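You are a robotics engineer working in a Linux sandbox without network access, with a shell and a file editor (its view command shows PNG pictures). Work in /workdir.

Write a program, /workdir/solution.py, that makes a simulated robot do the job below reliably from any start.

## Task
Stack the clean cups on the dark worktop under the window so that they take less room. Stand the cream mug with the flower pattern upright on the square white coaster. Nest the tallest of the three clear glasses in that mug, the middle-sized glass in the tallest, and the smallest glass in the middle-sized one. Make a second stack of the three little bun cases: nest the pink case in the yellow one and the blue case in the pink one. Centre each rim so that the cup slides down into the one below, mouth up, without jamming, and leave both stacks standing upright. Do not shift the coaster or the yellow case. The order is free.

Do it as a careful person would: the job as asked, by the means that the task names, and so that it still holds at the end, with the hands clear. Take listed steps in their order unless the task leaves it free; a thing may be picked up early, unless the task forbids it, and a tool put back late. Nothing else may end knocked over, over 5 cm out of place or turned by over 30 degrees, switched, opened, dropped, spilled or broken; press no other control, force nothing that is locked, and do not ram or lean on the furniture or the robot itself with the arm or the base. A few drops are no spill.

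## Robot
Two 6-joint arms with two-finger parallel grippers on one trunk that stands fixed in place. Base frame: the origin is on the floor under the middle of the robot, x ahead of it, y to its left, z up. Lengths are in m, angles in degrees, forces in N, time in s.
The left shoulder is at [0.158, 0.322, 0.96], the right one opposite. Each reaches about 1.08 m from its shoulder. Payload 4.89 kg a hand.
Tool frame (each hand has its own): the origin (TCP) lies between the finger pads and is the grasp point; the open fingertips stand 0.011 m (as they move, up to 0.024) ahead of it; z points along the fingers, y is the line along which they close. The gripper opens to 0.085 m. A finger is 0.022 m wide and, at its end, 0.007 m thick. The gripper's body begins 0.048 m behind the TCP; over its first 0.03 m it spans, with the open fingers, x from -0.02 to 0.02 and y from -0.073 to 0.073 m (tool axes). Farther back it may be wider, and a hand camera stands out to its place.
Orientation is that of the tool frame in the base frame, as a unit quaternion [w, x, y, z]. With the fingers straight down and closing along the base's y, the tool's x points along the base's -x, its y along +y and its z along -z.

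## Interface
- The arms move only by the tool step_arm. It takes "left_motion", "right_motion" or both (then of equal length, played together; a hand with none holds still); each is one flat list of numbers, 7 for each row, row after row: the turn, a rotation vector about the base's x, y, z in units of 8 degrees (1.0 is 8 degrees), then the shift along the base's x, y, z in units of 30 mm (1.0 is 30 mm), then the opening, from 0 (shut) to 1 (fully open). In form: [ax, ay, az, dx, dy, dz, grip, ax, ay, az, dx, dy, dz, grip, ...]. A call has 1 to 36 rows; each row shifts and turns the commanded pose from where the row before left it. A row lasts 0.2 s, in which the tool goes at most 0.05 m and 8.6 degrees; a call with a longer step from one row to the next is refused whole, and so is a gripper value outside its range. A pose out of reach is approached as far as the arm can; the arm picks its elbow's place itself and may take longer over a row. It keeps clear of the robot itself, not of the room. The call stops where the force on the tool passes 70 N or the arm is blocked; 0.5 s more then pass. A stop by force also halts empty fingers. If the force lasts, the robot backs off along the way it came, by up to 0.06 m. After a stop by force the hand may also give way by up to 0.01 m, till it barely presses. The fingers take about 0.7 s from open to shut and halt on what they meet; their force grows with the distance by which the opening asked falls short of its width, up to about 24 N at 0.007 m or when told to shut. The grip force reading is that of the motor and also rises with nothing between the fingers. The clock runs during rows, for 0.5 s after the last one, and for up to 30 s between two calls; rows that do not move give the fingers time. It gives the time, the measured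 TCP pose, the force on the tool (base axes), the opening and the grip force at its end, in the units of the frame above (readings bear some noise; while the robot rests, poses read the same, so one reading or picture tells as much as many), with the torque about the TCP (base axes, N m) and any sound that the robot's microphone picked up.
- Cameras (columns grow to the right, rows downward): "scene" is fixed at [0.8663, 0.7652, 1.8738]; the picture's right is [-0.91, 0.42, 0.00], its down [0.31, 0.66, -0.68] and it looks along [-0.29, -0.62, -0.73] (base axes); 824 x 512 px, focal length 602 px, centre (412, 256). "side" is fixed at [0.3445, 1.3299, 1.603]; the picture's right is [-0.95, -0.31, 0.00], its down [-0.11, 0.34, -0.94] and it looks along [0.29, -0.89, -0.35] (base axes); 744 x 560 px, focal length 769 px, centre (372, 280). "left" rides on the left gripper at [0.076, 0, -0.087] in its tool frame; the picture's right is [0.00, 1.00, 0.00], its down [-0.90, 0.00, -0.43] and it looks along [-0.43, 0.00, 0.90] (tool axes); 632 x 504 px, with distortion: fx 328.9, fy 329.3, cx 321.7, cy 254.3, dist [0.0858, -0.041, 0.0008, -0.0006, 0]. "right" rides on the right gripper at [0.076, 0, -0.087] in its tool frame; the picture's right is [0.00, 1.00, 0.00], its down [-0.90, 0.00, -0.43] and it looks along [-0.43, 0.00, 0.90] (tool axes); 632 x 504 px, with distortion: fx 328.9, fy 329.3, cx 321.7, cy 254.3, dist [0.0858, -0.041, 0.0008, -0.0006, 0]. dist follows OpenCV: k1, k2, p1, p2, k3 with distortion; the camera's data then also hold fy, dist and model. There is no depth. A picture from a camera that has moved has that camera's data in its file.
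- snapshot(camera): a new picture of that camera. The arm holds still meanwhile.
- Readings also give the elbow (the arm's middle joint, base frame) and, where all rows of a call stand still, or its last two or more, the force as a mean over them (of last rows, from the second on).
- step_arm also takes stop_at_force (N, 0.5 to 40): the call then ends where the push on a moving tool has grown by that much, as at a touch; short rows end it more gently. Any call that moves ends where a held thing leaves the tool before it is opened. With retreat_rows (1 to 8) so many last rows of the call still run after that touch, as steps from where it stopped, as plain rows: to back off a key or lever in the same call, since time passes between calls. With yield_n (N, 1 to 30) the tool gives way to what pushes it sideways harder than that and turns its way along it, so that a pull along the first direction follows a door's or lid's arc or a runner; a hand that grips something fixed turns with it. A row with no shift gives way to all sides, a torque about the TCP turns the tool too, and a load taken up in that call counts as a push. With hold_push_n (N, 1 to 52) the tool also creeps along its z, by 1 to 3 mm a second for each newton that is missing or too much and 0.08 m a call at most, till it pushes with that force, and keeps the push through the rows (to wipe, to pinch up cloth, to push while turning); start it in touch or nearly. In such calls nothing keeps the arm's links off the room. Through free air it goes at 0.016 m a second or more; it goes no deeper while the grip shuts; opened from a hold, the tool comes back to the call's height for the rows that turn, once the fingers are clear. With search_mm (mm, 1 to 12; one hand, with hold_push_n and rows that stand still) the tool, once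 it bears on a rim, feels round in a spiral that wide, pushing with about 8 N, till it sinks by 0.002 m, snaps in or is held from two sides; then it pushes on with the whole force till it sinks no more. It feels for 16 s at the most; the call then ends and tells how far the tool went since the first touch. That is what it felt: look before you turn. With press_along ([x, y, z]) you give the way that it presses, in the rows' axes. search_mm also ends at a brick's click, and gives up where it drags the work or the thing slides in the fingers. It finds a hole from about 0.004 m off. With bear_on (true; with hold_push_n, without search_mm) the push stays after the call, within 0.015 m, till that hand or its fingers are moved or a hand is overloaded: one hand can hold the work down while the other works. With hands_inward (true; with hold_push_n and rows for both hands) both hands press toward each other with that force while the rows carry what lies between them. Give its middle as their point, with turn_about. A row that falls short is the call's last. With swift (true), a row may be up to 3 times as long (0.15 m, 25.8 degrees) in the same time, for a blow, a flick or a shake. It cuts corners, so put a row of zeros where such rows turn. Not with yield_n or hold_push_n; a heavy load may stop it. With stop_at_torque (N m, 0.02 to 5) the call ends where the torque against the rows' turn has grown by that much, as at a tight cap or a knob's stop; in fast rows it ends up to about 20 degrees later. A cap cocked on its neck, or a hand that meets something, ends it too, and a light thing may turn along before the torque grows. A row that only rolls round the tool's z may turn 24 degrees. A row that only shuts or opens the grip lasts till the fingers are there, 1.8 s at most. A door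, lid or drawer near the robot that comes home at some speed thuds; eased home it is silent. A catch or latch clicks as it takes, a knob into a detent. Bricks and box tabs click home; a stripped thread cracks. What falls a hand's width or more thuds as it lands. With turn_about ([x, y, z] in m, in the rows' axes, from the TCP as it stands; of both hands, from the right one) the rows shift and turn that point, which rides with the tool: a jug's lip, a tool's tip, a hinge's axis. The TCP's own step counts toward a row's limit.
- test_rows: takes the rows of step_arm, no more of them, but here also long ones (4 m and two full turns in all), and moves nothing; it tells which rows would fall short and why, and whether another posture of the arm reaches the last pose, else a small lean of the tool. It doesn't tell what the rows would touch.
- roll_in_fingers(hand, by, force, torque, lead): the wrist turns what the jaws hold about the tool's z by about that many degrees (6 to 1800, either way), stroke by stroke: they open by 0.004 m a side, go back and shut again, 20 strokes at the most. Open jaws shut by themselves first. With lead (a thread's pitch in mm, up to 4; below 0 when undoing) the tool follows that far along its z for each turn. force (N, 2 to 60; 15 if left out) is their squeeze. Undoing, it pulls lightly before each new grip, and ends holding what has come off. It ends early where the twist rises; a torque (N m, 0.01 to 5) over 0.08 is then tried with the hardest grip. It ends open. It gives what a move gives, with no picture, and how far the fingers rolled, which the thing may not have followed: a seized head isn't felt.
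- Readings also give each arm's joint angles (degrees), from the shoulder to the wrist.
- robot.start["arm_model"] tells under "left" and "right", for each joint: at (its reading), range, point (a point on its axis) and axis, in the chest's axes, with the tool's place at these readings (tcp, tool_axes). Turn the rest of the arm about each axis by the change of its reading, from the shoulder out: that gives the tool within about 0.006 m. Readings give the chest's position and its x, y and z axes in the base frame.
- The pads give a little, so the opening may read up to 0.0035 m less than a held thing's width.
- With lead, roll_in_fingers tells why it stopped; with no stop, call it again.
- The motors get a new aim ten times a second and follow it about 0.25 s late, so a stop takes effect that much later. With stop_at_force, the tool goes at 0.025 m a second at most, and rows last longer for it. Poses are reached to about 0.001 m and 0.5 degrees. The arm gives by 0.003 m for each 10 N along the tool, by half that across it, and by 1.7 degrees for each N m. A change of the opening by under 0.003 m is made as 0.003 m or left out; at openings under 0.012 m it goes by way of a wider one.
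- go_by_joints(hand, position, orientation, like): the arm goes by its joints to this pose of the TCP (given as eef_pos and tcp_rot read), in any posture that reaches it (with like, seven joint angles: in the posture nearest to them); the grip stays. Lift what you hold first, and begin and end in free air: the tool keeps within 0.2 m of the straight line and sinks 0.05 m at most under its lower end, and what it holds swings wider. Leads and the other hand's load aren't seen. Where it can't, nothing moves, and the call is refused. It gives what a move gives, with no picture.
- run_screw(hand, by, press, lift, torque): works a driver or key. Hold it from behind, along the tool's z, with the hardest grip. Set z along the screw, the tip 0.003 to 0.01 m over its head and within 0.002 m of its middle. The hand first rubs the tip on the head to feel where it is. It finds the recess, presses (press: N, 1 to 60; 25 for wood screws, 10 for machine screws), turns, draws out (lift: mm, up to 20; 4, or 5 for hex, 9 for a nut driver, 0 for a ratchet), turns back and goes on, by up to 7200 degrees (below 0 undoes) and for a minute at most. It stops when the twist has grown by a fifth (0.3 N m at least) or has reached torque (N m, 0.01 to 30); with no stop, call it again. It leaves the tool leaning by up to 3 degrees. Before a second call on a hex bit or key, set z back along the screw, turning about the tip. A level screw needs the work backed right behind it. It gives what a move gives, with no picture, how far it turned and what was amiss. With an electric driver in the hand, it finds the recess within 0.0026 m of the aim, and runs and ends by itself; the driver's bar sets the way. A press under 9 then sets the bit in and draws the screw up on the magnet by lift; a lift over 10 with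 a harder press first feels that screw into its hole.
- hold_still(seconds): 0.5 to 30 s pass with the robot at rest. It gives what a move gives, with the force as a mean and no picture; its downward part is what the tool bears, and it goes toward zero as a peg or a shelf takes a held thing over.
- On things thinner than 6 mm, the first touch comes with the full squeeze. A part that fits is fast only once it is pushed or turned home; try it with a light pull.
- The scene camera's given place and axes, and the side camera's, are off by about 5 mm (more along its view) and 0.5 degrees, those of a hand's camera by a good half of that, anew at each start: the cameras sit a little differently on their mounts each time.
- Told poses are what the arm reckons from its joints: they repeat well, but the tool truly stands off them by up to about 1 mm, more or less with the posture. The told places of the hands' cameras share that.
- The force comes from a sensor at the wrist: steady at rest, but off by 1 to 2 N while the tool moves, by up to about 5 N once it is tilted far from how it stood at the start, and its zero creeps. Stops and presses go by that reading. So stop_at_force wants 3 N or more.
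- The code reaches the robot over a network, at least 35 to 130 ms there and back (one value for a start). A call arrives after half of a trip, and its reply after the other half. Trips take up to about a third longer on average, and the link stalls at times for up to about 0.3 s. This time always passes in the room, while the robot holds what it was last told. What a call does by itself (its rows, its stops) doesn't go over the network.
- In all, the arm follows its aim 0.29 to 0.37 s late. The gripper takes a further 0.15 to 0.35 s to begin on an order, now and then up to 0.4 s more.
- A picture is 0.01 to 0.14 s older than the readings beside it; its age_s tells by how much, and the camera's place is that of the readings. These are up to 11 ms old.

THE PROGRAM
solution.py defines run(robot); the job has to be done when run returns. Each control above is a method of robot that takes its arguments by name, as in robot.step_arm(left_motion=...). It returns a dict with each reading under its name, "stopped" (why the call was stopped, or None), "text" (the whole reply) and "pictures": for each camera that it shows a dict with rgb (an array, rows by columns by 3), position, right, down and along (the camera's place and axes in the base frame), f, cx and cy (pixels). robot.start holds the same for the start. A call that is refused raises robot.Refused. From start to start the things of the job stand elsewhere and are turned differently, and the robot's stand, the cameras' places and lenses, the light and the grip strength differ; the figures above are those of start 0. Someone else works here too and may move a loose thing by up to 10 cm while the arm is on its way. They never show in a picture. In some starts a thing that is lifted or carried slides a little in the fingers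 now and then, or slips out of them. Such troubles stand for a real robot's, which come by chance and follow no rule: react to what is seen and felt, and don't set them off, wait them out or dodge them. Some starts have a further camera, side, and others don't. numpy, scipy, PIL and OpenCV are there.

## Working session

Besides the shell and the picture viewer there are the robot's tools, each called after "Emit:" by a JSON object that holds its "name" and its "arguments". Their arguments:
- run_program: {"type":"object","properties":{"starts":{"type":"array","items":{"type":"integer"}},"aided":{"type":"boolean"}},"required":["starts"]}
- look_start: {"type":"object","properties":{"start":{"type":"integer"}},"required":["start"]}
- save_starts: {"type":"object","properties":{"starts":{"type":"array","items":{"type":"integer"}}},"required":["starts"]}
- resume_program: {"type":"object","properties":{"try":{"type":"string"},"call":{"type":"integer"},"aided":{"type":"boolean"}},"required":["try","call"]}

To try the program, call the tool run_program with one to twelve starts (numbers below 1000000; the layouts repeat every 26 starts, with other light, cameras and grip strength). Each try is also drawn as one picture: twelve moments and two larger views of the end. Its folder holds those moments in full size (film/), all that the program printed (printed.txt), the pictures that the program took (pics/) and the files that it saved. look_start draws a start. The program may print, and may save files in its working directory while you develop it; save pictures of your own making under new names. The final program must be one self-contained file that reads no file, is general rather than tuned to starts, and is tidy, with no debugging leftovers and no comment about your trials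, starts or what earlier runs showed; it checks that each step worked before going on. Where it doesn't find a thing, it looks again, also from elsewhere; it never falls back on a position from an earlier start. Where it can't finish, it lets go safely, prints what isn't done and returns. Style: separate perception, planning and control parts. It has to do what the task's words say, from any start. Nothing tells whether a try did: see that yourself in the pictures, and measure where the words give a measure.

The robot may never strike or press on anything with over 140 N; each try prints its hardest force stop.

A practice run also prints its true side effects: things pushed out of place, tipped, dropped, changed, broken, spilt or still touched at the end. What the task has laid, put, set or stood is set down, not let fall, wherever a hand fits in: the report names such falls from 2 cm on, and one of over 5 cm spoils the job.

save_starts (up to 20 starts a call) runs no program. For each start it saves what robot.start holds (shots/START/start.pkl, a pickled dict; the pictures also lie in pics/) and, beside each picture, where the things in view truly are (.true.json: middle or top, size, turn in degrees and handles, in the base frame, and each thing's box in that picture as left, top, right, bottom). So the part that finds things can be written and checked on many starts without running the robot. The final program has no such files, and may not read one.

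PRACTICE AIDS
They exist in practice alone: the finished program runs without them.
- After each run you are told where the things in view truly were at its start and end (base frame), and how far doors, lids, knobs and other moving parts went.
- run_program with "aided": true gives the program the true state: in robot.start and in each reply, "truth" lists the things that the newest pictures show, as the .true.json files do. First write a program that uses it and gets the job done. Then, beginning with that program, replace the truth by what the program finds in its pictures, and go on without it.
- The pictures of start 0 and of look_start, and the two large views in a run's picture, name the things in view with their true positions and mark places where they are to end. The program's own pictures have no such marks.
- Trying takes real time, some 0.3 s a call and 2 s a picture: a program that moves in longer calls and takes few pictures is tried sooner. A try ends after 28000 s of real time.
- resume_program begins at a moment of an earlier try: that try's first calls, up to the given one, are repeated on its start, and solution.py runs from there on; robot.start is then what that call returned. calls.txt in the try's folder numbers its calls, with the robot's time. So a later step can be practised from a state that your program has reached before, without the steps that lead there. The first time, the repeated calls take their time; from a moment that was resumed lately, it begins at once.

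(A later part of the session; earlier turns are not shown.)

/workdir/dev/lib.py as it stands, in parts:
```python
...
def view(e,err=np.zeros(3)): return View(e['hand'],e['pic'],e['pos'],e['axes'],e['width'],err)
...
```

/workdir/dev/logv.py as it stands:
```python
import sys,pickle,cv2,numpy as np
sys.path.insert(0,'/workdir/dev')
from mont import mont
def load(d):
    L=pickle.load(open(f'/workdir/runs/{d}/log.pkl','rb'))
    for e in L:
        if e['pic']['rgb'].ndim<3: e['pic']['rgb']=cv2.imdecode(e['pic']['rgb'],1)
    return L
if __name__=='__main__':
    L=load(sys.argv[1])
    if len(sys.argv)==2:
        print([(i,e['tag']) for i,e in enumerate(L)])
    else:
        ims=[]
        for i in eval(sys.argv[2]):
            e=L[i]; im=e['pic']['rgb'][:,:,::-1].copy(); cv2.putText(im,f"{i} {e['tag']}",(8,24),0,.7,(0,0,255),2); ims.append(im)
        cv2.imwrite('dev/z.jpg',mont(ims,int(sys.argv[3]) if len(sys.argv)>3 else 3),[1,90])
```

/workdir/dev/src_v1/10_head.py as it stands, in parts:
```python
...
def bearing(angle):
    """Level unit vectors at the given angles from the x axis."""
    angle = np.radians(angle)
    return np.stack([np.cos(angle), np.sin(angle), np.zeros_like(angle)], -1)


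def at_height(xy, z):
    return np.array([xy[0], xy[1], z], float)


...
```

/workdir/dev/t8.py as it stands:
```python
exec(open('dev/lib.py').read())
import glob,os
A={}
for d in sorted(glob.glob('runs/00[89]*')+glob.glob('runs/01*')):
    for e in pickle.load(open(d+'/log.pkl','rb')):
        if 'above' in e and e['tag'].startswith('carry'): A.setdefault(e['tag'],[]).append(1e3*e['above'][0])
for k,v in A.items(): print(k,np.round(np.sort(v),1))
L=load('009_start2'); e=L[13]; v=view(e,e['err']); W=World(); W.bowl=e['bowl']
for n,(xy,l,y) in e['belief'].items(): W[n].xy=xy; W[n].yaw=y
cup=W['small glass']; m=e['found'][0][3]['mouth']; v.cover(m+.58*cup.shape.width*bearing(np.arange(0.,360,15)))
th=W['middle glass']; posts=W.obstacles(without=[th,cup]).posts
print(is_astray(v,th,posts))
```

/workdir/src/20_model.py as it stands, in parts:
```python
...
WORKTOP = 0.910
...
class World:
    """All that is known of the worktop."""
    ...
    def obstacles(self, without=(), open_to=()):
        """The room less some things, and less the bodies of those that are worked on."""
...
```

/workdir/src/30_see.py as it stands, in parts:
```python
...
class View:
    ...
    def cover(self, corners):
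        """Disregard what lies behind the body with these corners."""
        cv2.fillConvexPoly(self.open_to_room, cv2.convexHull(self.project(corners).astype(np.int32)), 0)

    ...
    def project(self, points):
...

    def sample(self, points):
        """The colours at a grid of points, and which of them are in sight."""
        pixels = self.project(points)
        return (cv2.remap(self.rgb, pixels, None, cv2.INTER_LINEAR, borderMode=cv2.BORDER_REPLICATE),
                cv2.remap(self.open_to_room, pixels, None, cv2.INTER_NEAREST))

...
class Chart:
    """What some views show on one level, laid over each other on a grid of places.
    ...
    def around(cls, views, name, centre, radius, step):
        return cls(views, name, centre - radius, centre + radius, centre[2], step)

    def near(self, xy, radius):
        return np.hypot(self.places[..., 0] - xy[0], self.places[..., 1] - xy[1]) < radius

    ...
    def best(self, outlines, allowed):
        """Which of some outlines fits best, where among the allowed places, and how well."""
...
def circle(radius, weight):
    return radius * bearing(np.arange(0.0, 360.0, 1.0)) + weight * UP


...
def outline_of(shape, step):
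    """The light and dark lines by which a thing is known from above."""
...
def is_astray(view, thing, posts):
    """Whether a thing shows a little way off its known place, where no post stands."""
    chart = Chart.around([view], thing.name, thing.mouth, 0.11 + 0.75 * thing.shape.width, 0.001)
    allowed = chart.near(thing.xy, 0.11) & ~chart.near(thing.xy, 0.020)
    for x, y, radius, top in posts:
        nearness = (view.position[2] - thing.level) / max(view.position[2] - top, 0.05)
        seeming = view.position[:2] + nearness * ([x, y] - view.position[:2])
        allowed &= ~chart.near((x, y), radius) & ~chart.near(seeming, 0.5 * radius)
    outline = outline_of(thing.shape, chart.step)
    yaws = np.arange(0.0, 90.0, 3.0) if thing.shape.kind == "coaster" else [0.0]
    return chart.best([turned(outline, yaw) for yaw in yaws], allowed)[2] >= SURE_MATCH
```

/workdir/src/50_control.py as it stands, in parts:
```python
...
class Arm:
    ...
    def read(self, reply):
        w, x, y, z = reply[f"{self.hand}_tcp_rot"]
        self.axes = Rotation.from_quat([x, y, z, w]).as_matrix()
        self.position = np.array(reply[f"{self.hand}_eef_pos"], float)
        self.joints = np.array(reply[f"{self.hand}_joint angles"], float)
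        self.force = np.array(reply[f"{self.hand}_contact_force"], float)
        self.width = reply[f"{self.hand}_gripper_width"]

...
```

```bash
cd /workdir && cat > dev/t9.py <<'EOF'
exec(open('dev/lib.py').read())
L=load('009_start2'); e=L[13]; v=view(e,e['err']); W=World(); W.bowl=e['bowl']
for n,(xy,l,y) in e['belief'].items(): W[n].xy=xy; W[n].yaw=y
print(e['belief'], e['tag'])
cup=W['small glass']; m=e['found'][0][3]['mouth']; v.cover(m+.58*cup.shape.width*bearing(np.arange(0.,360,15)))
thing=W['middle glass']; posts=W.obstacles(without=[thing,cup]).posts
chart = Chart.around([v], thing.name, thing.mouth, 0.11 + 0.75 * thing.shape.width, 0.001)
allowed = chart.near(thing.xy, 0.11) & ~chart.near(thing.xy, 0.020)
for x, y, radius, top in posts:
    nearness = (v.position[2] - thing.level) / max(v.position[2] - top, 0.05)
    seeming = v.position[:2] + nearness * ([x, y] - v.position[:2])
    allowed &= ~chart.near((x, y), radius) & ~chart.near(seeming, 0.5 * radius)
o=outline_of(thing.shape, chart.step)
_,xy,s=chart.best([o],allowed); print(xy,s,thing.xy)
im=e['pic']['rgb'][:,:,::-1].copy()
for c,col in((xy,(0,0,255)),(thing.xy,(0,255,0))):
    p=v.project(at_height(c,thing.level)+thing.shape.rim*bearing(np.arange(0,360.,10)))
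    for q in p: cv2.circle(im,tuple(int(a) for a in q),1,col,-1)
cv2.imwrite('dev/z.jpg',cv2.resize(im,None,fx=1.6,fy=1.6))
EOF
python dev/t9.py; python dev/t7.py
```

```text
{'yellow case': (array([ 0.7592, -0.279 ]), 0.9410000000000001, 0.0), 'pink case': (array([ 0.9245, -0.3516]), 0.9410000000000001, 0.0), 'blue case': (array([ 0.7065, -0.0136]), 0.9410000000000001, 0.0), 'coaster': (array([ 0.7071, -0.1428]), 0.915, np.float64(18.0)), 'mug': (array([0.8666, 0.2153]), 1.008, np.float64(76.0)), 'tall glass': (array([0.746 , 0.0888]), 1.01, 0.0), 'middle glass': (array([0.7233, 0.2009]), 0.99, 0.0), 'small glass': (array([ 0.8648, -0.1586]), 0.98, 0.0)} carry:small glass
[0.8198 0.2122] 0.4181966781616211 [0.7233 0.2009]
pink case 40 score min/med 0.66 0.78
blue case 43 score min/med 0.56 0.70
mug 37 score min/med 0.69 0.82
tall glass 44 score min/med 0.47 0.69
middle glass 30 score min/med 0.28 0.60
small glass 42 score min/med 0.40 0.61
008_start13 39 carry pink case 0.75 0.63 [ 0.2  0.1 -2.7] [ 0.2  0.2 -1.2]
008_start17 22 carry middle glass 0.34 0.33 [-0.7 -0.3  0. ] [ 0.7 -0.5 -0.3]
008_start6 57 carry mug 0.73 0.22 [ 0.1 -0.5 -4.9] [-0.5 -0.3 -4.2]
009_start14 18 carry small glass 0.62 0.32 [  5.3   2.8 -12.1] [  6.1   2.5 -13. ]
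009_start14 42 carry tall glass 0.48 0.16 [-0.4  0.4 -5.1] [ 2.4 -0.3 -4.6]
009_start18 55 carry blue case 0.74 0.63 [ 0.2 -0.2 -2.6] [ 0.5 -0.9 -2.4]
009_start18 56 carry blue case 0.73 0.62 [ 0.6 -0.3 -2.6] [ 0.3 -0.3 -2. ]
009_start24 22 carry middle glass 0.28 0.28 [0.1 0.1 0. ] [ 0.4 -0.1 -0.3]
009_start29 47 lift blue case 0.5 0.38 [-0.6  0.  -5.1] [ 0.  -1.1 -4.9]
009_start29 55 carry blue case 0.62 0.59 [ 1.3 -0.   0. ] [ 0.4 -0.4 -3.2]
009_start29 56 carry blue case 0.73 0.51 [ 1.8  0.  -2.5] [ 0.4  0.3 -3.3]
009_start29 65 carry mug 0.83 0.64 [-0.1 -0.2 -2.3] [ 0.  -0.6 -1.3]
009_start35 22 carry middle glass 0.32 0.34 [0.2 0.1 0. ] [0.3 0.2 0.4]
009_start38 29 carry tall glass 0.61 0.44 [-0.5  0.2 -2.5] [-0.3 -0.8 -3.2]
009_start38 30 carry tall glass 0.5 0.35 [-0.7  0.2 -2.5] [ 0.6 -0.6 -3.1]
```

View /workdir/dev/z.jpg

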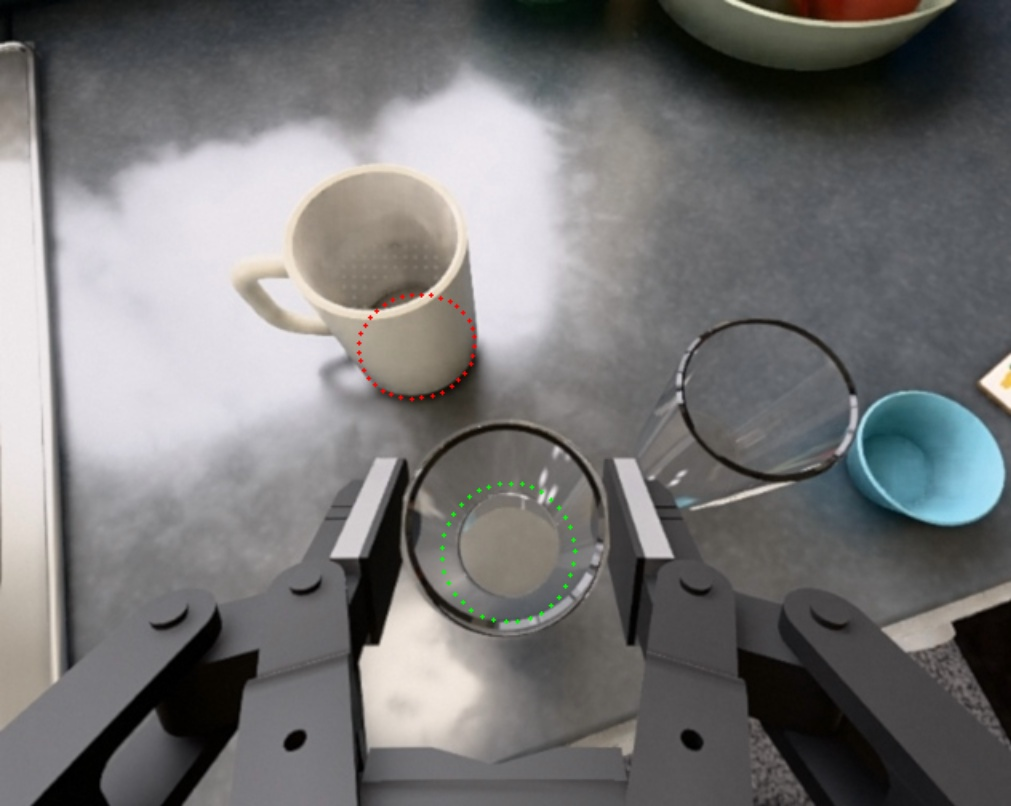

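```bash
cd /workdir && python - <<'EOF'
p='src/30_see.py'; s=open(p).read()
old=s[s.index("    for x, y, radius, top in posts:\n        nearness"):s.index("    outline = outline_of(thing.shape, chart.step)\n    yaws = np.arange(0.0, 90.0, 3.0) if thing.shape.kind")]
new='''    for x, y, radius, top in posts:
        allowed &= ~chart.near((x, y), radius)
        for height in np.linspace(WORKTOP, top, 4):
            allowed &= ~chart.near(view.seeming((x, y, height), thing.level), 0.5 * radius)
'''
s=s.replace(old,new)
s=s.replace('''    def sample(self, points):
''','''    def seeming(self, point, level):
        """Where on a level a point seems to lie."""
        sight = point - self.position
        return self.position + sight * (self.position[2] - level) / max(-sight[2], 0.05)

    def sample(self, points):
''')
open(p,'w').write(s)
EOF
python dev/t8.py
```

```text
carry:small glass [-0.9 -0.9 -0.8 -0.7 -0.7 -0.7 -0.6 -0.3  0.   0.   0.   0.1  0.1  0.2  0.3  0.4  0.5  0.6  1.3  1.4  1.5  1.8]
carry:middle glass [-1.5 -1.4 -1.2 -0.9 -0.7 -0.7 -0.6 -0.6 -0.4 -0.3 -0.2 -0.1  0.1  0.2  0.4  0.6  0.7  0.9  1.   2.8  4.1 66.2]
carry:tall glass [-2.4 -1.7 -1.3 -1.1 -1.1 -1.1 -1.  -0.9 -0.9 -0.8 -0.5 -0.4 -0.3 -0.2 -0.1  0.1  0.1  0.2  0.6  0.7  1.1  1.8]
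carry:pink case [-2.6 -2.6 -2.3 -2.3 -1.8 -1.7 -1.7 -1.6 -1.6 -1.6 -1.3 -1.  -1.  -0.9 -0.8 -0.7 -0.7 -0.6 -0.5 -0.   0.2  0.3]
carry:blue case [-4.  -3.7 -3.6 -3.6 -3.4 -3.2 -3.2 -2.9 -2.9 -2.9 -2.8 -2.8 -2.7 -2.7 -2.2 -2.2 -2.  -1.1 -0.9 -0.9 -0.8  0.2]
carry:mug [-1.  -0.8 -0.4 -0.1 -0.1 -0.   0.   0.1  0.1  0.2  0.2  0.2  0.2  0.2  0.2  0.3  0.3  0.3  0.4  0.4  0.5  0.6]
False
```

```bash
cd /workdir && ls runs | tr '\n' ' '; echo; grep -H "Trying again" runs/00[89]*/printed.txt | sed 's/printed.txt//' ; ls runs/009_start2; cat runs/009_start2/printed.txt
```

```text
003_start0 004_start1 004_start16 004_start21 005_start1 005_start21 005_start3 006_start0 006_start15 006_start2 006_start20 006_start4 006_start8 007_start10 007_start11 007_start4 007_start5 007_start6 007_start7 007_start8 007_start9 008_start12 008_start13 008_start14 008_start17 008_start18 008_start19 008_start22 008_start23 008_start4 008_start5 008_start6 008_start8 009_start14 009_start18 009_start2 009_start20 009_start24 009_start25 009_start29 009_start32 009_start35 009_start38 
runs/008_start14/:  [69/26] carry:middle glass Trying again: stopped in row 9 (right hand): the held thing left the tool.
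runs/008_start14/:  [118/46] deliver:middle glass Trying again: the middle glass did not come to rest where it should.
runs/008_start14/:  [168/65] carry:middle glass Trying again: stopped in row 7 (right hand): the held thing left the tool.
runs/008_start17/:  [60/23] transfer:middle glass Trying again: the middle glass is not to be seen where it was put.
runs/008_start18/:  [17/7] reach_for:small glass Trying again: the small glass is not where it was.
runs/008_start18/:  [56/21] free_jam:small glass Trying again: stopped in row 2 (right hand): the held thing left the tool.
runs/008_start18/:  [105/41] transfer:middle glass Trying again: the middle glass is not to be seen where it was put.
runs/008_start19/:  [38/14] transfer:middle glass Trying again: the mug is not where it was.
runs/008_start5/:  [83/29] transfer:tall glass Trying again: the mug is not where it was.
runs/009_start14/:  [45/18] carry:small glass Trying again: the small glass has slid in the fingers.
runs/009_start14/:  [109/42] carry:tall glass Trying again: the tall glass has slid in the fingers.
runs/009_start18/:  [47/16] reach_for:middle glass Trying again: the tall glass is not where it was.
runs/009_start2/:  [30/13] carry:small glass Trying again: the middle glass is not where it was.
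runs/009_start2/:  [60/25] lift:small glass Trying again: stopped in row 4 (right hand): the held thing left the tool.
runs/009_start2/:  [140/56] transfer:tall glass Trying again: the mug is not where it was.
runs/009_start29/:  [120/47] lift:blue case Trying again: the blue case has slid in the fingers.
calls.txt
film
film.png
log.pkl
pics
printed.txt
solution.py
  [30/13] carry:small glass Trying again: the middle glass is not where it was.
  [60/25] lift:small glass Trying again: stopped in row 4 (right hand): the held thing left the tool.
  [140/56] transfer:tall glass Trying again: the mug is not where it was.
```

```bash
cd /workdir && cat > dev/mv.py <<'EOF'
import pickle,glob,sys,numpy as np
for d in sorted(sum([glob.glob(a) for a in sys.argv[1:]],[])):
    try: L=pickle.load(open(d+'/log.pkl','rb'))
    except Exception: continue
    last={}
    for i,e in enumerate(L):
        for o in e['truth']:
            if 'centre' not in o or o['name']=='bun case': continue
            n=o['name']; c=np.array(o['centre'])
            if n in last and np.linalg.norm(c[:2]-last[n][0][:2])>.012 and abs(c[2]-last[n][0][2])<.002 and c[2]<.9605 and not any(L[k]['tag'].startswith(('lift','carry')) and {'flowered mug':'mug','tumbler':'tall','juice glass':'middle','sherry glass':'small'}.get(n,'zzz') in L[k]['tag'] for k in range(last[n][1],i+1)):
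                print(d,n,'between',last[n][1],L[last[n][1]]['tag'],'t%.0f'%L[last[n][1]]['t'],'and',i,e['tag'],'t%.0f'%e['t'],np.round(c-last[n][0],3))
            last[n]=(c,i)
EOF
python dev/mv.py 'runs/00[3-9]*'
```

```text
Traceback (most recent call last):
  File "/workdir/dev/mv.py", line 7, in <module>
    for o in e['truth']:
             ~^^^^^^^^^
TypeError: tuple indices must be integers or slices, not str
```

```bash
cd /workdir && python dev/mv.py 'runs/00[5-9]*'; python - <<'EOF'
import pickle
L=pickle.load(open('/workdir/runs/009_start2/log.pkl','rb'))
for o in L[0]['truth']+L[4]['truth']: print(o)
EOF
```

```text
runs/006_start0 apple between 50 transfer:mug t221 and 55 deliver:mug t236 [-0.101 -0.079 -0.001]
runs/006_start15 date between 20 transfer:tall glass t112 and 20 transfer:tall glass t112 [-0.007 -0.029 -0.001]
runs/006_start15 date between 20 transfer:tall glass t112 and 20 transfer:tall glass t112 [0.028 0.018 0.001]
runs/006_start15 date between 20 transfer:tall glass t112 and 25 deliver:tall glass t129 [-0.021  0.011  0.   ]
runs/006_start15 date between 25 deliver:tall glass t129 and 25 deliver:tall glass t129 [-0.007 -0.029 -0.001]
runs/006_start15 date between 25 deliver:tall glass t129 and 25 deliver:tall glass t129 [0.028 0.018 0.001]
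runs/006_start15 date between 25 deliver:tall glass t129 and 26 arrived:tall glass t141 [-0.021  0.011  0.   ]
runs/006_start15 date between 26 arrived:tall glass t141 and 26 arrived:tall glass t141 [-0.007 -0.029 -0.001]
runs/006_start15 date between 26 arrived:tall glass t141 and 26 arrived:tall glass t141 [0.028 0.018 0.001]
runs/006_start15 date between 26 arrived:tall glass t141 and 42 reach_for:mug t211 [-0.021  0.011  0.   ]
runs/006_start15 date between 42 reach_for:mug t211 and 42 reach_for:mug t211 [-0.007 -0.029 -0.001]
runs/006_start15 date between 42 reach_for:mug t211 and 42 reach_for:mug t211 [0.028 0.018 0.001]
runs/006_start15 date between 42 reach_for:mug t211 and 43 reach_for:mug t213 [-0.021  0.011  0.   ]
runs/006_start15 date between 43 reach_for:mug t213 and 43 reach_for:mug t213 [-0.007 -0.029 -0.001]
runs/006_start15 date between 43 reach_for:mug t213 and 43 reach_for:mug t213 [0.028 0.018 0.001]
runs/006_start15 date between 43 reach_for:mug t213 and 44 reach_for:mug t215 [-0.021  0.011  0.   ]
runs/006_start15 date between 44 reach_for:mug t215 and 44 reach_for:mug t215 [-0.007 -0.029 -0.001]
runs/006_start15 date between 44 reach_for:mug t215 and 44 reach_for:mug t215 [0.028 0.018 0.001]
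runs/006_start15 date between 44 reach_for:mug t215 and 45 lift:mug t220 [-0.021  0.011  0.   ]
runs/006_start15 date between 45 lift:mug t220 and 45 lift:mug t220 [-0.007 -0.029 -0.001]
runs/006_start15 date between 45 lift:mug t220 and 45 lift:mug t220 [0.028 0.018 0.001]
runs/006_start2 date between 1 survey: t8 and 1 survey: t8 [-0.007 -0.029 -0.001]
runs/006_start2 date between 20 transfer:tall glass t97 and 32 transfer:tall glass t137 [0.028 0.018 0.001]
runs/006_start2 apple between 33 reach_for:tall glass t139 and 34 reach_for:tall glass t141 [-0.101 -0.08  -0.001]
runs/006_start2 apple between 34 reach_for:tall glass t141 and 35 reach_for:tall glass t143 [-0.101 -0.08  -0.001]
runs/006_start2 apple between 37 deliver:tall glass t149 and 39 transfer:pink case t166 [-0.101 -0.08  -0.001]
runs/006_start20 apple between 6 transfer:small glass t33 and 7 reach_for:small glass t35 [-0.101 -0.079 -0.001]
runs/006_start20 apple between 11 deliver:small glass t47 and 12 arrived:small glass t78 [-0.101 -0.079 -0.001]
runs/006_start20 apple between 12 arrived:small glass t78 and 13 transfer:middle glass t80 [-0.101 -0.079 -0.001]
runs/006_start20 tumbler between 13 transfer:middle glass t80 and 14 reach_for:middle glass t82 [0.014 0.055 0.   ]
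runs/006_start20 apple between 14 reach_for:middle glass t82 and 15 reach_for:middle glass t84 [-0.101 -0.079 -0.001]
runs/006_start20 apple between 27 reach_for:middle glass t151 and 28 reach_for:middle glass t153 [-0.101 -0.079 -0.001]
runs/006_start20 date between 54 transfer:mug t273 and 54 transfer:mug t273 [-0.007 -0.028 -0.001]
runs/006_start20 date between 54 transfer:mug t273 and 54 transfer:mug t273 [0.028 0.018 0.001]
runs/006_start20 date between 54 transfer:mug t273 and 55 reach_for:mug t276 [-0.021  0.01   0.   ]
runs/006_start20 date between 56 reach_for:mug t278 and 56 reach_for:mug t278 [-0.007 -0.028 -0.001]
runs/006_start20 date between 56 reach_for:mug t278 and 57 reach_for:mug t280 [0.007 0.028 0.001]
runs/006_start20 date between 57 reach_for:mug t280 and 57 reach_for:mug t280 [-0.007 -0.028 -0.001]
runs/006_start20 date between 57 reach_for:mug t280 and 58 lift:mug t283 [0.007 0.028 0.001]
runs/006_start20 date between 58 lift:mug t283 and 58 lift:mug t283 [-0.007 -0.028 -0.001]
runs/006_start20 date between 58 lift:mug t283 and 59 deliver:mug t287 [0.007 0.028 0.001]
runs/006_start20 date between 59 deliver:mug t287 and 59 deliver:mug t287 [-0.007 -0.028 -0.001]
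runs/006_start20 date between 59 deliver:mug t287 and 59 deliver:mug t287 [0.028 0.018 0.001]
runs/006_start20 date between 59 deliver:mug t287 and 60 arrived:mug t295 [-0.021  0.01   0.   ]
runs/006_start20 date between 60 arrived:mug t295 and 60 arrived:mug t295 [-0.007 -0.028 -0.001]
runs/006_start20 date between 60 arrived:mug t295 and 60 arrived:mug t295 [0.028 0.018 0.001]
runs/006_start4 date between 19 transfer:tall glass t88 and 19 transfer:tall glass t88 [ 0.024  0.041 -0.001]
runs/006_start4 date between 19 transfer:tall glass t88 and 24 deliver:tall glass t104 [-0.021  0.011  0.   ]
runs/006_start4 date between 24 deliver:tall glass t104 and 24 deliver:tall glass t104 [-0.007 -0.029 -0.001]
runs/006_start4 date between 25 arrived:tall glass t116 and 25 arrived:tall glass t116 [ 0.024  0.041 -0.001]
runs/006_start4 date between 25 arrived:tall glass t116 and 41 reach_for:mug t184 [-0.024 -0.041  0.001]
runs/006_start4 date between 41 reach_for:mug t184 and 41 reach_for:mug t184 [ 0.024  0.041 -0.001]
runs/006_start4 date between 41 reach_for:mug t184 and 42 reach_for:mug t186 [-0.024 -0.041  0.001]
runs/006_start4 date between 42 reach_for:mug t186 and 42 reach_for:mug t186 [ 0.024  0.041 -0.001]
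runs/006_start4 apple between 39 arrived:blue case t173 and 43 reach_for:mug t188 [0.101 0.08  0.001]
runs/006_start4 date between 43 reach_for:mug t188 and 44 lift:mug t193 [-0.024 -0.041  0.001]
runs/006_start4 date between 44 lift:mug t193 and 44 lift:mug t193 [ 0.024  0.041 -0.001]
runs/006_start8 coaster between 45 lift:mug t212 and 46 deliver:mug t216 [ 0.015 -0.084  0.   ]
runs/007_start10 date between 1 survey: t8 and 1 survey: t8 [-0.007 -0.029 -0.001]
runs/007_start10 juice glass between 5 survey: t26 and 6 transfer:small glass t35 [0.057 0.015 0.   ]
runs/007_start10 date between 1 survey: t8 and 11 survey: t52 [0.007 0.029 0.001]
runs/007_start10 date between 214 transfer:tall glass t932 and 214 transfer:tall glass t932 [-0.007 -0.029 -0.001]
runs/007_start10 date between 214 transfer:tall glass t932 and 221 transfer:tall glass t952 [0.007 0.029 0.001]
runs/007_start10 date between 221 transfer:tall glass t952 and 221 transfer:tall glass t952 [-0.007 -0.029 -0.001]
runs/007_start10 date between 221 transfer:tall glass t952 and 228 transfer:tall glass t972 [0.007 0.029 0.001]
runs/007_start10 date between 228 transfer:tall glass t972 and 228 transfer:tall glass t972 [-0.007 -0.029 -0.001]
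runs/007_start10 date between 228 transfer:tall glass t972 and 236 survey: t994 [0.007 0.029 0.001]
runs/007_start10 date between 247 transfer:tall glass t1072 and 247 transfer:tall glass t1072 [-0.007 -0.029 -0.001]
runs/007_start10 date between 247 transfer:tall glass t1072 and 255 survey: t1094 [0.007 0.029 0.001]
runs/007_start10 date between 266 transfer:tall glass t1172 and 266 transfer:tall glass t1172 [-0.007 -0.029 -0.001]
runs/007_start10 date between 266 transfer:tall glass t1172 and 273 carry:tall glass t1188 [0.007 0.029 0.001]
runs/007_start10 date between 274 arrived:tall glass t1199 and 274 arrived:tall glass t1199 [-0.007 -0.029 -0.001]
runs/007_start10 date between 274 arrived:tall glass t1199 and 292 reach_for:mug t1262 [0.007 0.029 0.001]
runs/007_start10 date between 292 reach_for:mug t1262 and 292 reach_for:mug t1262 [-0.007 -0.029 -0.001]
runs/007_start10 date between 292 reach_for:mug t1262 and 293 reach_for:mug t1264 [0.007 0.029 0.001]
runs/007_start10 date between 293 reach_for:mug t1264 and 293 reach_for:mug t1264 [-0.007 -0.029 -0.001]
runs/007_start10 date between 293 reach_for:mug t1264 and 294 reach_for:mug t1266 [0.007 0.029 0.001]
runs/007_start10 date between 294 reach_for:mug t1266 and 294 reach_for:mug t1266 [-0.007 -0.029 -0.001]
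runs/007_start10 date between 294 reach_for:mug t1266 and 295 lift:mug t1268 [0.007 0.029 0.001]
runs/007_start10 date between 295 lift:mug t1268 and 295 lift:mug t1268 [-0.007 -0.029 -0.001]
runs/007_start10 date between 295 lift:mug t1268 and 296 lift:mug t1270 [0.007 0.029 0.001]
runs/007_start10 date between 296 lift:mug t1270 and 296 lift:mug t1270 [-0.007 -0.029 -0.001]
runs/007_start10 date between 296 lift:mug t1270 and 297 carry:mug t1273 [0.007 0.029 0.001]
runs/007_start10 date between 297 carry:mug t1273 and 297 carry:mug t1273 [-0.007 -0.029 -0.001]
runs/007_start11 tumbler between 14 arrived:small glass t61 and 15 transfer:middle glass t70 [0.077 0.01  0.   ]
runs/007_start11 date between 30 transfer:tall glass t124 and 30 transfer:tall glass t124 [ 0.021 -0.011  0.   ]
runs/007_start11 date between 30 transfer:tall glass t124 and 36 carry:tall glass t137 [-0.021  0.011  0.   ]
runs/007_start11 date between 44 transfer:tall glass t177 and 44 transfer:tall glass t177 [ 0.021 -0.011  0.   ]
runs/007_start11 date between 44 transfer:tall glass t177 and 45 reach_for:tall glass t179 [-0.021  0.011  0.   ]
runs/007_start11 date between 51 arrived:tall glass t202 and 51 arrived:tall glass t202 [ 0.021 -0.011  0.   ]
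runs/007_start11 date between 51 arrived:tall glass t202 and 71 reach_for:mug t278 [-0.021  0.011  0.   ]
runs/007_start11 date between 71 reach_for:mug t278 and 71 reach_for:mug t278 [ 0.021 -0.011  0.   ]
runs/007_start11 date between 71 reach_for:mug t278 and 72 reach_for:mug t280 [-0.021  0.011  0.   ]
runs/007_start11 date between 72 reach_for:mug t280 and 72 reach_for:mug t280 [ 0.021 -0.011  0.   ]
runs/007_start11 date between 72 reach_for:mug t280 and 73 reach_for:mug t282 [-0.021  0.011  0.   ]
runs/007_start11 date between 73 reach_for:mug t282 and 73 reach_for:mug t282 [ 0.021 -0.011  0.   ]
runs/007_start11 date between 73 reach_for:mug t282 and 74 lift:mug t284 [-0.021  0.011  0.   ]
runs/007_start11 date between 74 lift:mug t284 and 74 lift:mug t284 [ 0.021 -0.011  0.   ]
runs/007_start11 date between 74 lift:mug t284 and 75 lift:mug t286 [-0.021  0.011  0.   ]
runs/007_start11 date between 75 lift:mug t286 and 75 lift:mug t286 [ 0.021 -0.011  0.   ]
runs/007_start11 date between 75 lift:mug t286 and 76 recover:mug t286 [-0.021  0.011  0.   ]
runs/007_start11 date between 76 recover:mug t286 and 76 recover:mug t286 [ 0.021 -0.011  0.   ]
runs/007_start11 date between 76 recover:mug t286 and 78 reach_for:mug t301 [-0.021  0.011  0.   ]
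runs/007_start11 date between 78 reach_for:mug t301 and 78 reach_for:mug t301 [ 0.021 -0.011  0.   ]
runs/007_start11 date between 78 reach_for:mug t301 and 79 reach_for:mug t304 [-0.021  0.011  0.   ]
runs/007_start11 date between 79 reach_for:mug t304 and 79 reach_for:mug t304 [ 0.021 -0.011  0.   ]
runs/007_start11 date between 79 reach_for:mug t304 and 80 reach_for:mug t306 [-0.021  0.011  0.   ]
runs/007_start11 date between 80 reach_for:mug t306 and 80 reach_for:mug t306 [ 0.021 -0.011  0.   ]
runs/007_start11 date between 80 reach_for:mug t306 and 81 lift:mug t308 [-0.021  0.011  0.   ]
runs/007_start11 date between 81 lift:mug t308 and 81 lift:mug t308 [ 0.021 -0.011  0.   ]
runs/007_start11 date between 81 lift:mug t308 and 82 lift:mug t310 [-0.021  0.011  0.   ]
runs/007_start11 date between 82 lift:mug t310 and 82 lift:mug t310 [ 0.021 -0.011  0.   ]
runs/007_start11 date between 82 lift:mug t310 and 83 carry:mug t313 [-0.021  0.011  0.   ]
runs/007_start11 date between 86 reach_for:mug t326 and 86 reach_for:mug t326 [-0.003 -0.052  0.001]
runs/007_start11 date between 86 reach_for:mug t326 and 87 reach_for:mug t328 [ 0.003  0.052 -0.001]
runs/007_start11 date between 93 reach_for:mug t347 and 93 reach_for:mug t347 [-0.003 -0.052  0.001]
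runs/007_start11 date between 93 reach_for:mug t347 and 94 reach_for:mug t349 [ 0.003  0.052 -0.001]
runs/007_start11 date between 100 reach_for:mug t369 and 100 reach_for:mug t369 [-0.003 -0.052  0.001]
runs/007_start11 date between 100 reach_for:mug t369 and 101 reach_for:mug t371 [ 0.003  0.052 -0.001]
runs/007_start11 date between 101 reach_for:mug t371 and 101 reach_for:mug t371 [ 0.021 -0.011  0.   ]
runs/007_start11 date between 101 reach_for:mug t371 and 102 reach_for:mug t373 [-0.021  0.011  0.   ]
runs/007_start5 tumbler between 15 transfer:middle glass t93 and 16 reach_for:middle glass t95 [ 0.021 -0.052  0.   ]
runs/007_start5 date between 68 reach_for:mug t318 and 68 reach_for:mug t318 [ 0.021 -0.01   0.   ]
runs/007_start5 date between 68 reach_for:mug t318 and 68 reach_for:mug t318 [-0.024 -0.041  0.001]
runs/007_start5 date between 68 reach_for:mug t318 and 69 reach_for:mug t320 [ 0.003  0.051 -0.001]
runs/007_start5 date between 69 reach_for:mug t320 and 69 reach_for:mug t320 [ 0.021 -0.01   0.   ]
runs/007_start5 date between 69 reach_for:mug t320 and 70 reach_for:mug t322 [-0.021  0.01   0.   ]
runs/007_start5 date between 70 reach_for:mug t322 and 70 reach_for:mug t322 [ 0.021 -0.01   0.   ]
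runs/007_start5 date between 70 reach_for:mug t322 and 71 lift:mug t325 [-0.021  0.01   0.   ]
runs/007_start5 date between 71 lift:mug t325 and 71 lift:mug t325 [ 0.021 -0.01   0.   ]
runs/007_start5 date between 71 lift:mug t325 and 72 lift:mug t326 [-0.021  0.01   0.   ]
runs/007_start5 date between 72 lift:mug t326 and 72 lift:mug t326 [ 0.021 -0.01   0.   ]
runs/007_start5 date between 72 lift:mug t326 and 73 recover:mug t328 [-0.021  0.01   0.   ]
runs/007_start5 date between 73 recover:mug t328 and 73 recover:mug t328 [ 0.021 -0.01   0.   ]
runs/007_start5 date between 73 recover:mug t328 and 87 reach_for:mug t416 [-0.021  0.01   0.   ]
runs/007_start5 date between 87 reach_for:mug t416 and 87 reach_for:mug t416 [-0.003 -0.051  0.001]
runs/007_start5 date between 87 reach_for:mug t416 and 87 reach_for:mug t416 [ 0.024  0.041 -0.001]
runs/007_start5 date between 87 reach_for:mug t416 and 88 reach_for:mug t418 [-0.021  0.01   0.   ]
runs/007_start5 date between 88 reach_for:mug t418 and 88 reach_for:mug t418 [ 0.021 -0.01   0.   ]
runs/007_start5 date between 88 reach_for:mug t418 and 89 reach_for:mug t420 [-0.021  0.01   0.   ]
runs/007_start5 date between 89 reach_for:mug t420 and 89 reach_for:mug t420 [ 0.021 -0.01   0.   ]
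runs/007_start5 date between 89 reach_for:mug t420 and 90 lift:mug t422 [-0.021  0.01   0.   ]
runs/007_start5 date between 90 lift:mug t422 and 90 lift:mug t422 [ 0.021 -0.01   0.   ]
runs/007_start5 date between 90 lift:mug t422 and 91 lift:mug t423 [-0.021  0.01   0.   ]
runs/007_start5 date between 91 lift:mug t423 and 91 lift:mug t423 [ 0.021 -0.01   0.   ]
runs/007_start5 apple between 91 lift:mug t423 and 92 carry:mug t425 [-0.101 -0.079 -0.001]
runs/007_start5 date between 91 lift:mug t423 and 92 carry:mug t425 [-0.021  0.01   0.   ]
runs/007_start5 apple between 92 carry:mug t425 and 93 carry:mug t429 [-0.101 -0.079 -0.001]
runs/007_start5 apple between 261 reach_for:mug t1484 and 262 reach_for:mug t1486 [-0.101 -0.079 -0.001]
< truncated lines 150-472 >
... 61 reach_for:mug t246 and 61 reach_for:mug t246 [-0.007 -0.028 -0.001]
runs/009_start18 date between 61 reach_for:mug t246 and 62 lift:mug t249 [ 0.003  0.051 -0.001]
runs/009_start18 date between 62 lift:mug t249 and 62 lift:mug t249 [-0.007 -0.028 -0.001]
runs/009_start18 date between 62 lift:mug t249 and 63 lift:mug t251 [ 0.003  0.051 -0.001]
runs/009_start18 date between 63 lift:mug t251 and 63 lift:mug t251 [-0.007 -0.028 -0.001]
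runs/009_start2 apple between 12 carry:small glass t54 and 17 survey: t79 [-0.101 -0.08  -0.001]
runs/009_start2 apple between 24 reach_for:small glass t105 and 25 lift:small glass t107 [-0.101 -0.08  -0.001]
runs/009_start2 apple between 25 lift:small glass t107 and 26 transfer:small glass t109 [-0.101 -0.08  -0.001]
runs/009_start2 apple between 42 reach_for:small glass t204 and 43 lift:small glass t207 [-0.101 -0.08  -0.001]
runs/009_start2 apple between 43 lift:small glass t207 and 44 lift:small glass t208 [-0.101 -0.08  -0.001]
runs/009_start2 flowered mug between 55 confirm:middle glass t263 and 56 transfer:tall glass t265 [-0.063  0.036  0.   ]
runs/009_start2 apple between 45 carry:small glass t210 and 61 survey: t281 [-0.101 -0.08  -0.001]
runs/009_start2 date between 1 survey: t8 and 63 transfer:tall glass t291 [ 0.003  0.052 -0.001]
runs/009_start2 date between 63 transfer:tall glass t291 and 63 transfer:tall glass t291 [-0.007 -0.029 -0.001]
runs/009_start2 date between 63 transfer:tall glass t291 and 70 carry:tall glass t307 [0.007 0.029 0.001]
runs/009_start2 date between 70 carry:tall glass t307 and 70 carry:tall glass t307 [-0.007 -0.029 -0.001]
runs/009_start2 date between 70 carry:tall glass t307 and 71 confirm:tall glass t317 [0.007 0.029 0.001]
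runs/009_start2 date between 71 confirm:tall glass t317 and 71 confirm:tall glass t317 [-0.007 -0.029 -0.001]
runs/009_start2 date between 71 confirm:tall glass t317 and 90 reach_for:mug t376 [0.007 0.029 0.001]
runs/009_start2 date between 90 reach_for:mug t376 and 90 reach_for:mug t376 [-0.007 -0.029 -0.001]
runs/009_start2 date between 90 reach_for:mug t376 and 91 reach_for:mug t378 [0.007 0.029 0.001]
runs/009_start2 date between 91 reach_for:mug t378 and 91 reach_for:mug t378 [-0.007 -0.029 -0.001]
runs/009_start2 date between 91 reach_for:mug t378 and 92 reach_for:mug t379 [0.007 0.029 0.001]
runs/009_start2 date between 92 reach_for:mug t379 and 92 reach_for:mug t379 [-0.007 -0.029 -0.001]
runs/009_start2 date between 92 reach_for:mug t379 and 93 lift:mug t382 [0.007 0.029 0.001]
runs/009_start2 date between 93 lift:mug t382 and 93 lift:mug t382 [-0.007 -0.029 -0.001]
runs/009_start2 date between 93 lift:mug t382 and 94 lift:mug t384 [0.007 0.029 0.001]
runs/009_start2 date between 94 lift:mug t384 and 94 lift:mug t384 [-0.007 -0.029 -0.001]
runs/009_start20 apple between 12 transfer:small glass t100 and 13 reach_for:small glass t102 [-0.101 -0.079 -0.001]
runs/009_start20 apple between 19 carry:small glass t116 and 20 confirm:small glass t125 [-0.101 -0.079 -0.001]
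runs/009_start20 apple between 22 reach_for:middle glass t156 and 23 reach_for:middle glass t158 [-0.101 -0.079 -0.001]
runs/009_start20 date between 56 transfer:mug t272 and 56 transfer:mug t272 [-0.007 -0.028 -0.001]
runs/009_start20 date between 56 transfer:mug t272 and 56 transfer:mug t272 [0.028 0.018 0.001]
runs/009_start20 date between 56 transfer:mug t272 and 57 reach_for:mug t275 [-0.021  0.01   0.   ]
runs/009_start20 date between 57 reach_for:mug t275 and 57 reach_for:mug t275 [-0.007 -0.028 -0.001]
runs/009_start20 date between 57 reach_for:mug t275 and 58 reach_for:mug t277 [0.007 0.028 0.001]
runs/009_start20 date between 58 reach_for:mug t277 and 58 reach_for:mug t277 [-0.007 -0.028 -0.001]
runs/009_start20 date between 58 reach_for:mug t277 and 59 reach_for:mug t279 [0.007 0.028 0.001]
runs/009_start20 date between 59 reach_for:mug t279 and 59 reach_for:mug t279 [-0.007 -0.028 -0.001]
runs/009_start20 date between 59 reach_for:mug t279 and 60 lift:mug t281 [0.007 0.028 0.001]
runs/009_start20 date between 60 lift:mug t281 and 60 lift:mug t281 [-0.007 -0.028 -0.001]
runs/009_start20 date between 60 lift:mug t281 and 61 lift:mug t282 [0.007 0.028 0.001]
runs/009_start20 date between 61 lift:mug t282 and 61 lift:mug t282 [-0.007 -0.028 -0.001]
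runs/009_start20 date between 61 lift:mug t282 and 62 carry:mug t286 [0.007 0.028 0.001]
runs/009_start20 date between 62 carry:mug t286 and 62 carry:mug t286 [-0.007 -0.028 -0.001]
runs/009_start20 date between 62 carry:mug t286 and 62 carry:mug t286 [0.028 0.018 0.001]
runs/009_start20 date between 62 carry:mug t286 and 63 confirm:mug t293 [-0.021  0.01   0.   ]
runs/009_start20 date between 63 confirm:mug t293 and 63 confirm:mug t293 [-0.007 -0.028 -0.001]
runs/009_start20 date between 63 confirm:mug t293 and 63 confirm:mug t293 [0.028 0.018 0.001]
runs/009_start24 date between 52 reach_for:mug t210 and 52 reach_for:mug t210 [0.028 0.018 0.001]
runs/009_start24 date between 52 reach_for:mug t210 and 53 reach_for:mug t212 [-0.028 -0.018 -0.001]
runs/009_start24 date between 53 reach_for:mug t212 and 53 reach_for:mug t212 [0.028 0.018 0.001]
runs/009_start24 date between 53 reach_for:mug t212 and 54 reach_for:mug t214 [-0.028 -0.018 -0.001]
runs/009_start24 date between 54 reach_for:mug t214 and 54 reach_for:mug t214 [0.028 0.018 0.001]
runs/009_start24 date between 54 reach_for:mug t214 and 55 lift:mug t216 [-0.028 -0.018 -0.001]
runs/009_start24 date between 55 lift:mug t216 and 55 lift:mug t216 [0.028 0.018 0.001]
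runs/009_start24 date between 55 lift:mug t216 and 56 lift:mug t218 [-0.028 -0.018 -0.001]
runs/009_start24 date between 56 lift:mug t218 and 56 lift:mug t218 [0.028 0.018 0.001]
runs/009_start24 date between 56 lift:mug t218 and 57 carry:mug t220 [-0.028 -0.018 -0.001]
runs/009_start25 date between 24 transfer:tall glass t116 and 24 transfer:tall glass t116 [-0.024 -0.041  0.001]
runs/009_start25 date between 31 carry:tall glass t133 and 32 confirm:tall glass t144 [0.028 0.018 0.001]
runs/009_start25 date between 32 confirm:tall glass t144 and 32 confirm:tall glass t144 [-0.024 -0.041  0.001]
runs/009_start25 date between 32 confirm:tall glass t144 and 51 reach_for:mug t211 [ 0.024  0.041 -0.001]
runs/009_start25 date between 51 reach_for:mug t211 and 51 reach_for:mug t211 [-0.024 -0.041  0.001]
runs/009_start25 date between 52 reach_for:mug t213 and 52 reach_for:mug t213 [0.047 0.016 0.001]
runs/009_start25 date between 52 reach_for:mug t213 and 53 reach_for:mug t215 [-0.047 -0.016 -0.001]
runs/009_start25 date between 53 reach_for:mug t215 and 53 reach_for:mug t215 [0.047 0.016 0.001]
runs/009_start25 date between 53 reach_for:mug t215 and 54 lift:mug t217 [-0.047 -0.016 -0.001]
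runs/009_start25 date between 54 lift:mug t217 and 54 lift:mug t217 [0.047 0.016 0.001]
runs/009_start25 date between 54 lift:mug t217 and 55 lift:mug t219 [-0.047 -0.016 -0.001]
runs/009_start25 date between 55 lift:mug t219 and 55 lift:mug t219 [0.047 0.016 0.001]
runs/009_start25 date between 55 lift:mug t219 and 56 carry:mug t222 [-0.047 -0.016 -0.001]
runs/009_start25 date between 56 carry:mug t222 and 56 carry:mug t222 [ 0.024  0.041 -0.001]
runs/009_start29 date between 24 transfer:tall glass t122 and 24 transfer:tall glass t122 [-0.007 -0.028 -0.001]
runs/009_start29 date between 24 transfer:tall glass t122 and 24 transfer:tall glass t122 [0.028 0.018 0.001]
runs/009_start29 date between 30 carry:tall glass t136 and 31 carry:tall glass t140 [-0.021  0.01   0.   ]
runs/009_start29 date between 31 carry:tall glass t140 and 31 carry:tall glass t140 [-0.007 -0.028 -0.001]
runs/009_start29 date between 31 carry:tall glass t140 and 31 carry:tall glass t140 [0.028 0.018 0.001]
runs/009_start29 date between 31 carry:tall glass t140 and 32 confirm:tall glass t151 [-0.021  0.01   0.   ]
runs/009_start29 date between 32 confirm:tall glass t151 and 32 confirm:tall glass t151 [-0.007 -0.028 -0.001]
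runs/009_start29 date between 32 confirm:tall glass t151 and 32 confirm:tall glass t151 [0.028 0.018 0.001]
runs/009_start29 date between 32 confirm:tall glass t151 and 59 reach_for:mug t246 [-0.021  0.01   0.   ]
runs/009_start29 date between 59 reach_for:mug t246 and 59 reach_for:mug t246 [-0.007 -0.028 -0.001]
runs/009_start29 date between 59 reach_for:mug t246 and 59 reach_for:mug t246 [0.028 0.018 0.001]
runs/009_start29 date between 59 reach_for:mug t246 and 60 reach_for:mug t249 [-0.021  0.01   0.   ]
runs/009_start29 date between 60 reach_for:mug t249 and 60 reach_for:mug t249 [-0.007 -0.028 -0.001]
runs/009_start29 date between 60 reach_for:mug t249 and 60 reach_for:mug t249 [0.028 0.018 0.001]
runs/009_start29 date between 60 reach_for:mug t249 and 61 reach_for:mug t251 [-0.028 -0.018 -0.001]
runs/009_start29 date between 61 reach_for:mug t251 and 61 reach_for:mug t251 [0.028 0.018 0.001]
runs/009_start29 date between 61 reach_for:mug t251 and 61 reach_for:mug t251 [-0.024 -0.041  0.001]
runs/009_start29 date between 62 lift:mug t253 and 62 lift:mug t253 [0.028 0.018 0.001]
runs/009_start29 date between 62 lift:mug t253 and 62 lift:mug t253 [-0.024 -0.041  0.001]
runs/009_start29 date between 63 lift:mug t255 and 63 lift:mug t255 [0.028 0.018 0.001]
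runs/009_start29 date between 63 lift:mug t255 and 63 lift:mug t255 [-0.024 -0.041  0.001]
runs/009_start29 date between 63 lift:mug t255 and 64 carry:mug t257 [ 0.003  0.051 -0.001]
runs/009_start29 date between 64 carry:mug t257 and 64 carry:mug t257 [-0.007 -0.028 -0.001]
runs/009_start32 date between 23 transfer:tall glass t106 and 23 transfer:tall glass t106 [ 0.021 -0.011  0.   ]
runs/009_start32 date between 23 transfer:tall glass t106 and 30 carry:tall glass t124 [-0.021  0.011  0.   ]
runs/009_start32 date between 31 confirm:tall glass t134 and 31 confirm:tall glass t134 [ 0.021 -0.011  0.   ]
runs/009_start32 date between 31 confirm:tall glass t134 and 51 reach_for:mug t206 [-0.021  0.011  0.   ]
runs/009_start32 date between 51 reach_for:mug t206 and 51 reach_for:mug t206 [ 0.021 -0.011  0.   ]
runs/009_start32 date between 51 reach_for:mug t206 and 52 reach_for:mug t208 [-0.021  0.011  0.   ]
runs/009_start32 date between 52 reach_for:mug t208 and 52 reach_for:mug t208 [ 0.021 -0.011  0.   ]
runs/009_start32 date between 52 reach_for:mug t208 and 53 reach_for:mug t209 [-0.021  0.011  0.   ]
runs/009_start32 date between 53 reach_for:mug t209 and 53 reach_for:mug t209 [ 0.021 -0.011  0.   ]
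runs/009_start32 date between 53 reach_for:mug t209 and 54 lift:mug t212 [-0.021  0.011  0.   ]
runs/009_start32 date between 54 lift:mug t212 and 54 lift:mug t212 [ 0.021 -0.011  0.   ]
runs/009_start32 date between 54 lift:mug t212 and 55 lift:mug t213 [-0.021  0.011  0.   ]
runs/009_start32 date between 55 lift:mug t213 and 55 lift:mug t213 [ 0.021 -0.011  0.   ]
runs/009_start32 date between 55 lift:mug t213 and 56 carry:mug t217 [-0.021  0.011  0.   ]
runs/009_start32 date between 56 carry:mug t217 and 56 carry:mug t217 [-0.003 -0.052  0.001]
runs/009_start35 date between 56 lift:mug t212 and 57 carry:mug t215 [-0.024 -0.041  0.001]
runs/009_start35 date between 57 carry:mug t215 and 57 carry:mug t215 [ 0.024  0.041 -0.001]
runs/009_start38 apple between 50 transfer:mug t216 and 57 carry:mug t235 [-0.101 -0.08  -0.001]
{'name': 'flowered mug', 'centre': [0.87, 0.235, 0.959], 'size': [0.117, 0.078, 0.098], 'yaw': 76.0, 'tilt': 0, 'foot_top_z': [0.91, 1.008], 'handles': [[0.882, 0.285, 0.966]]}
{'name': 'coaster', 'centre': [0.706, -0.143, 0.912], 'size': [0.095, 0.095, 0.005], 'yaw': 20.0, 'tilt': 0, 'foot_top_z': [0.91, 0.915]}
{'name': 'tumbler', 'centre': [0.745, 0.09, 0.96], 'size': [0.068, 0.066, 0.1], 'yaw': 56.0, 'tilt': 0, 'foot_top_z': [0.91, 1.01]}
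{'name': 'juice glass', 'centre': [0.723, 0.202, 0.95], 'size': [0.056, 0.055, 0.08], 'yaw': 105.0, 'tilt': 0, 'foot_top_z': [0.91, 0.99]}
{'name': 'tumbler', 'top': [0.745, 0.09, 0.919], 'size': [0.04, 0.04], 'yaw': 56.0}
{'name': 'sherry glass', 'centre': [0.864, -0.158, 0.945], 'size': [0.05, 0.049, 0.07], 'yaw': 159.0, 'tilt': 0, 'foot_top_z': [0.91, 0.98]}
{'name': 'juice glass', 'top': [0.723, 0.202, 0.919], 'size': [0.031, 0.031], 'yaw': 105.0}
{'name': 'bun case', 'centre': [0.924, -0.349, 0.926], 'size': [0.068, 0.068, 0.031], 'yaw': 147.0, 'tilt': 0, 'foot_top_z': [0.91, 0.941]}
{'name': 'bun case', 'top': [0.76, -0.277, 0.914], 'size': [0.032, 0.032], 'yaw': -155.0}
{'name': 'bun case', 'centre': [0.706, -0.012, 0.926], 'size': [0.068, 0.068, 0.031], 'yaw': -174.0, 'tilt': 0, 'foot_top_z': [0.91, 0.941]}
{'name': 'bun case', 'top': [0.924, -0.349, 0.914], 'size': [0.032, 0.032], 'yaw': 147.0}
{'name': 'washing machine soap drawer', 'centre': [0.692, 0.123, 0.772], 'handles': [[0.587, 0.127, 0.753]], 'moves': 'slides', 'axis': [-1.0, 0.0, 0.0], 'now': 0.0, 'shut_open': [0.0, 0.2]}
{'name': 'flowered mug', 'centre': [0.87, 0.235, 0.959], 'size': [0.117, 0.078, 0.098], 'yaw': 76.0, 'tilt': 0, 'foot_top_z': [0.91, 1.008], 'handles': [[0.882, 0.285, 0.966]]}
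{'name': 'coaster', 'centre': [0.706, -0.143, 0.912], 'size': [0.095, 0.095, 0.005], 'yaw': 20.0, 'tilt': 0, 'foot_top_z': [0.91, 0.915]}
{'name': 'tumbler', 'centre': [0.745, 0.09, 0.96], 'size': [0.068, 0.066, 0.1], 'yaw': 56.0, 'tilt': 0, 'foot_top_z': [0.91, 1.01]}
{'name': 'juice glass', 'centre': [0.723, 0.202, 0.95], 'size': [0.056, 0.055, 0.08], 'yaw': 105.0, 'tilt': 0, 'foot_top_z': [0.91, 0.99]}
{'name': 'tumbler', 'top': [0.745, 0.09, 0.919], 'size': [0.04, 0.04], 'yaw': 56.0}
{'name': 'sherry glass', 'centre': [0.864, -0.158, 0.945], 'size': [0.05, 0.049, 0.07], 'yaw': 159.0, 'tilt': 0, 'foot_top_z': [0.91, 0.98]}
{'name': 'juice glass', 'top': [0.723, 0.202, 0.919], 'size': [0.031, 0.031], 'yaw': 105.0}
{'name': 'bun case', 'centre': [0.924, -0.349, 0.926], 'size': [0.068, 0.068, 0.031], 'yaw': 147.0, 'tilt': 0, 'foot_top_z': [0.91, 0.941]}
{'name': 'bun case', 'top': [0.76, -0.277, 0.914], 'size': [0.032, 0.032], 'yaw': -155.0}
{'name': 'bun case', 'centre': [0.706, -0.012, 0.926], 'size': [0.068, 0.068, 0.031], 'yaw': -174.0, 'tilt': 0, 'foot_top_z': [0.91, 0.941]}
{'name': 'bun case', 'top': [0.924, -0.349, 0.914], 'size': [0.032, 0.032], 'yaw': 147.0}
{'name': 'bun case', 'centre': [0.76, -0.277, 0.926], 'size': [0.068, 0.068, 0.031], 'yaw': -155.0, 'tilt': 0, 'foot_top_z': [0.91, 0.941]}
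{'name': 'apple', 'centre': [1.002, -0.141, 0.952], 'size': [0.073, 0.071, 0.065], 'yaw': -141.0, 'tilt': 6, 'foot_top_z': [0.915, 0.99]}
{'name': 'avocado', 'centre': [1.056, -0.188, 0.94], 'size': [0.078, 0.054, 0.052], 'yaw': 165.0, 'tilt': 19, 'foot_top_z': [0.904, 0.976]}
{'name': 'apple', 'centre': [1.062, -0.117, 0.96], 'size': [0.069, 0.067, 0.062], 'yaw': -80.0, 'tilt': 36, 'foot_top_z': [0.908, 1.012]}
{'name': 'avocado', 'centre': [1.028, -0.084, 0.936], 'size': [0.07, 0.049, 0.047], 'yaw': -151.0, 'tilt': 40, 'foot_top_z': [0.895, 0.976]}
```

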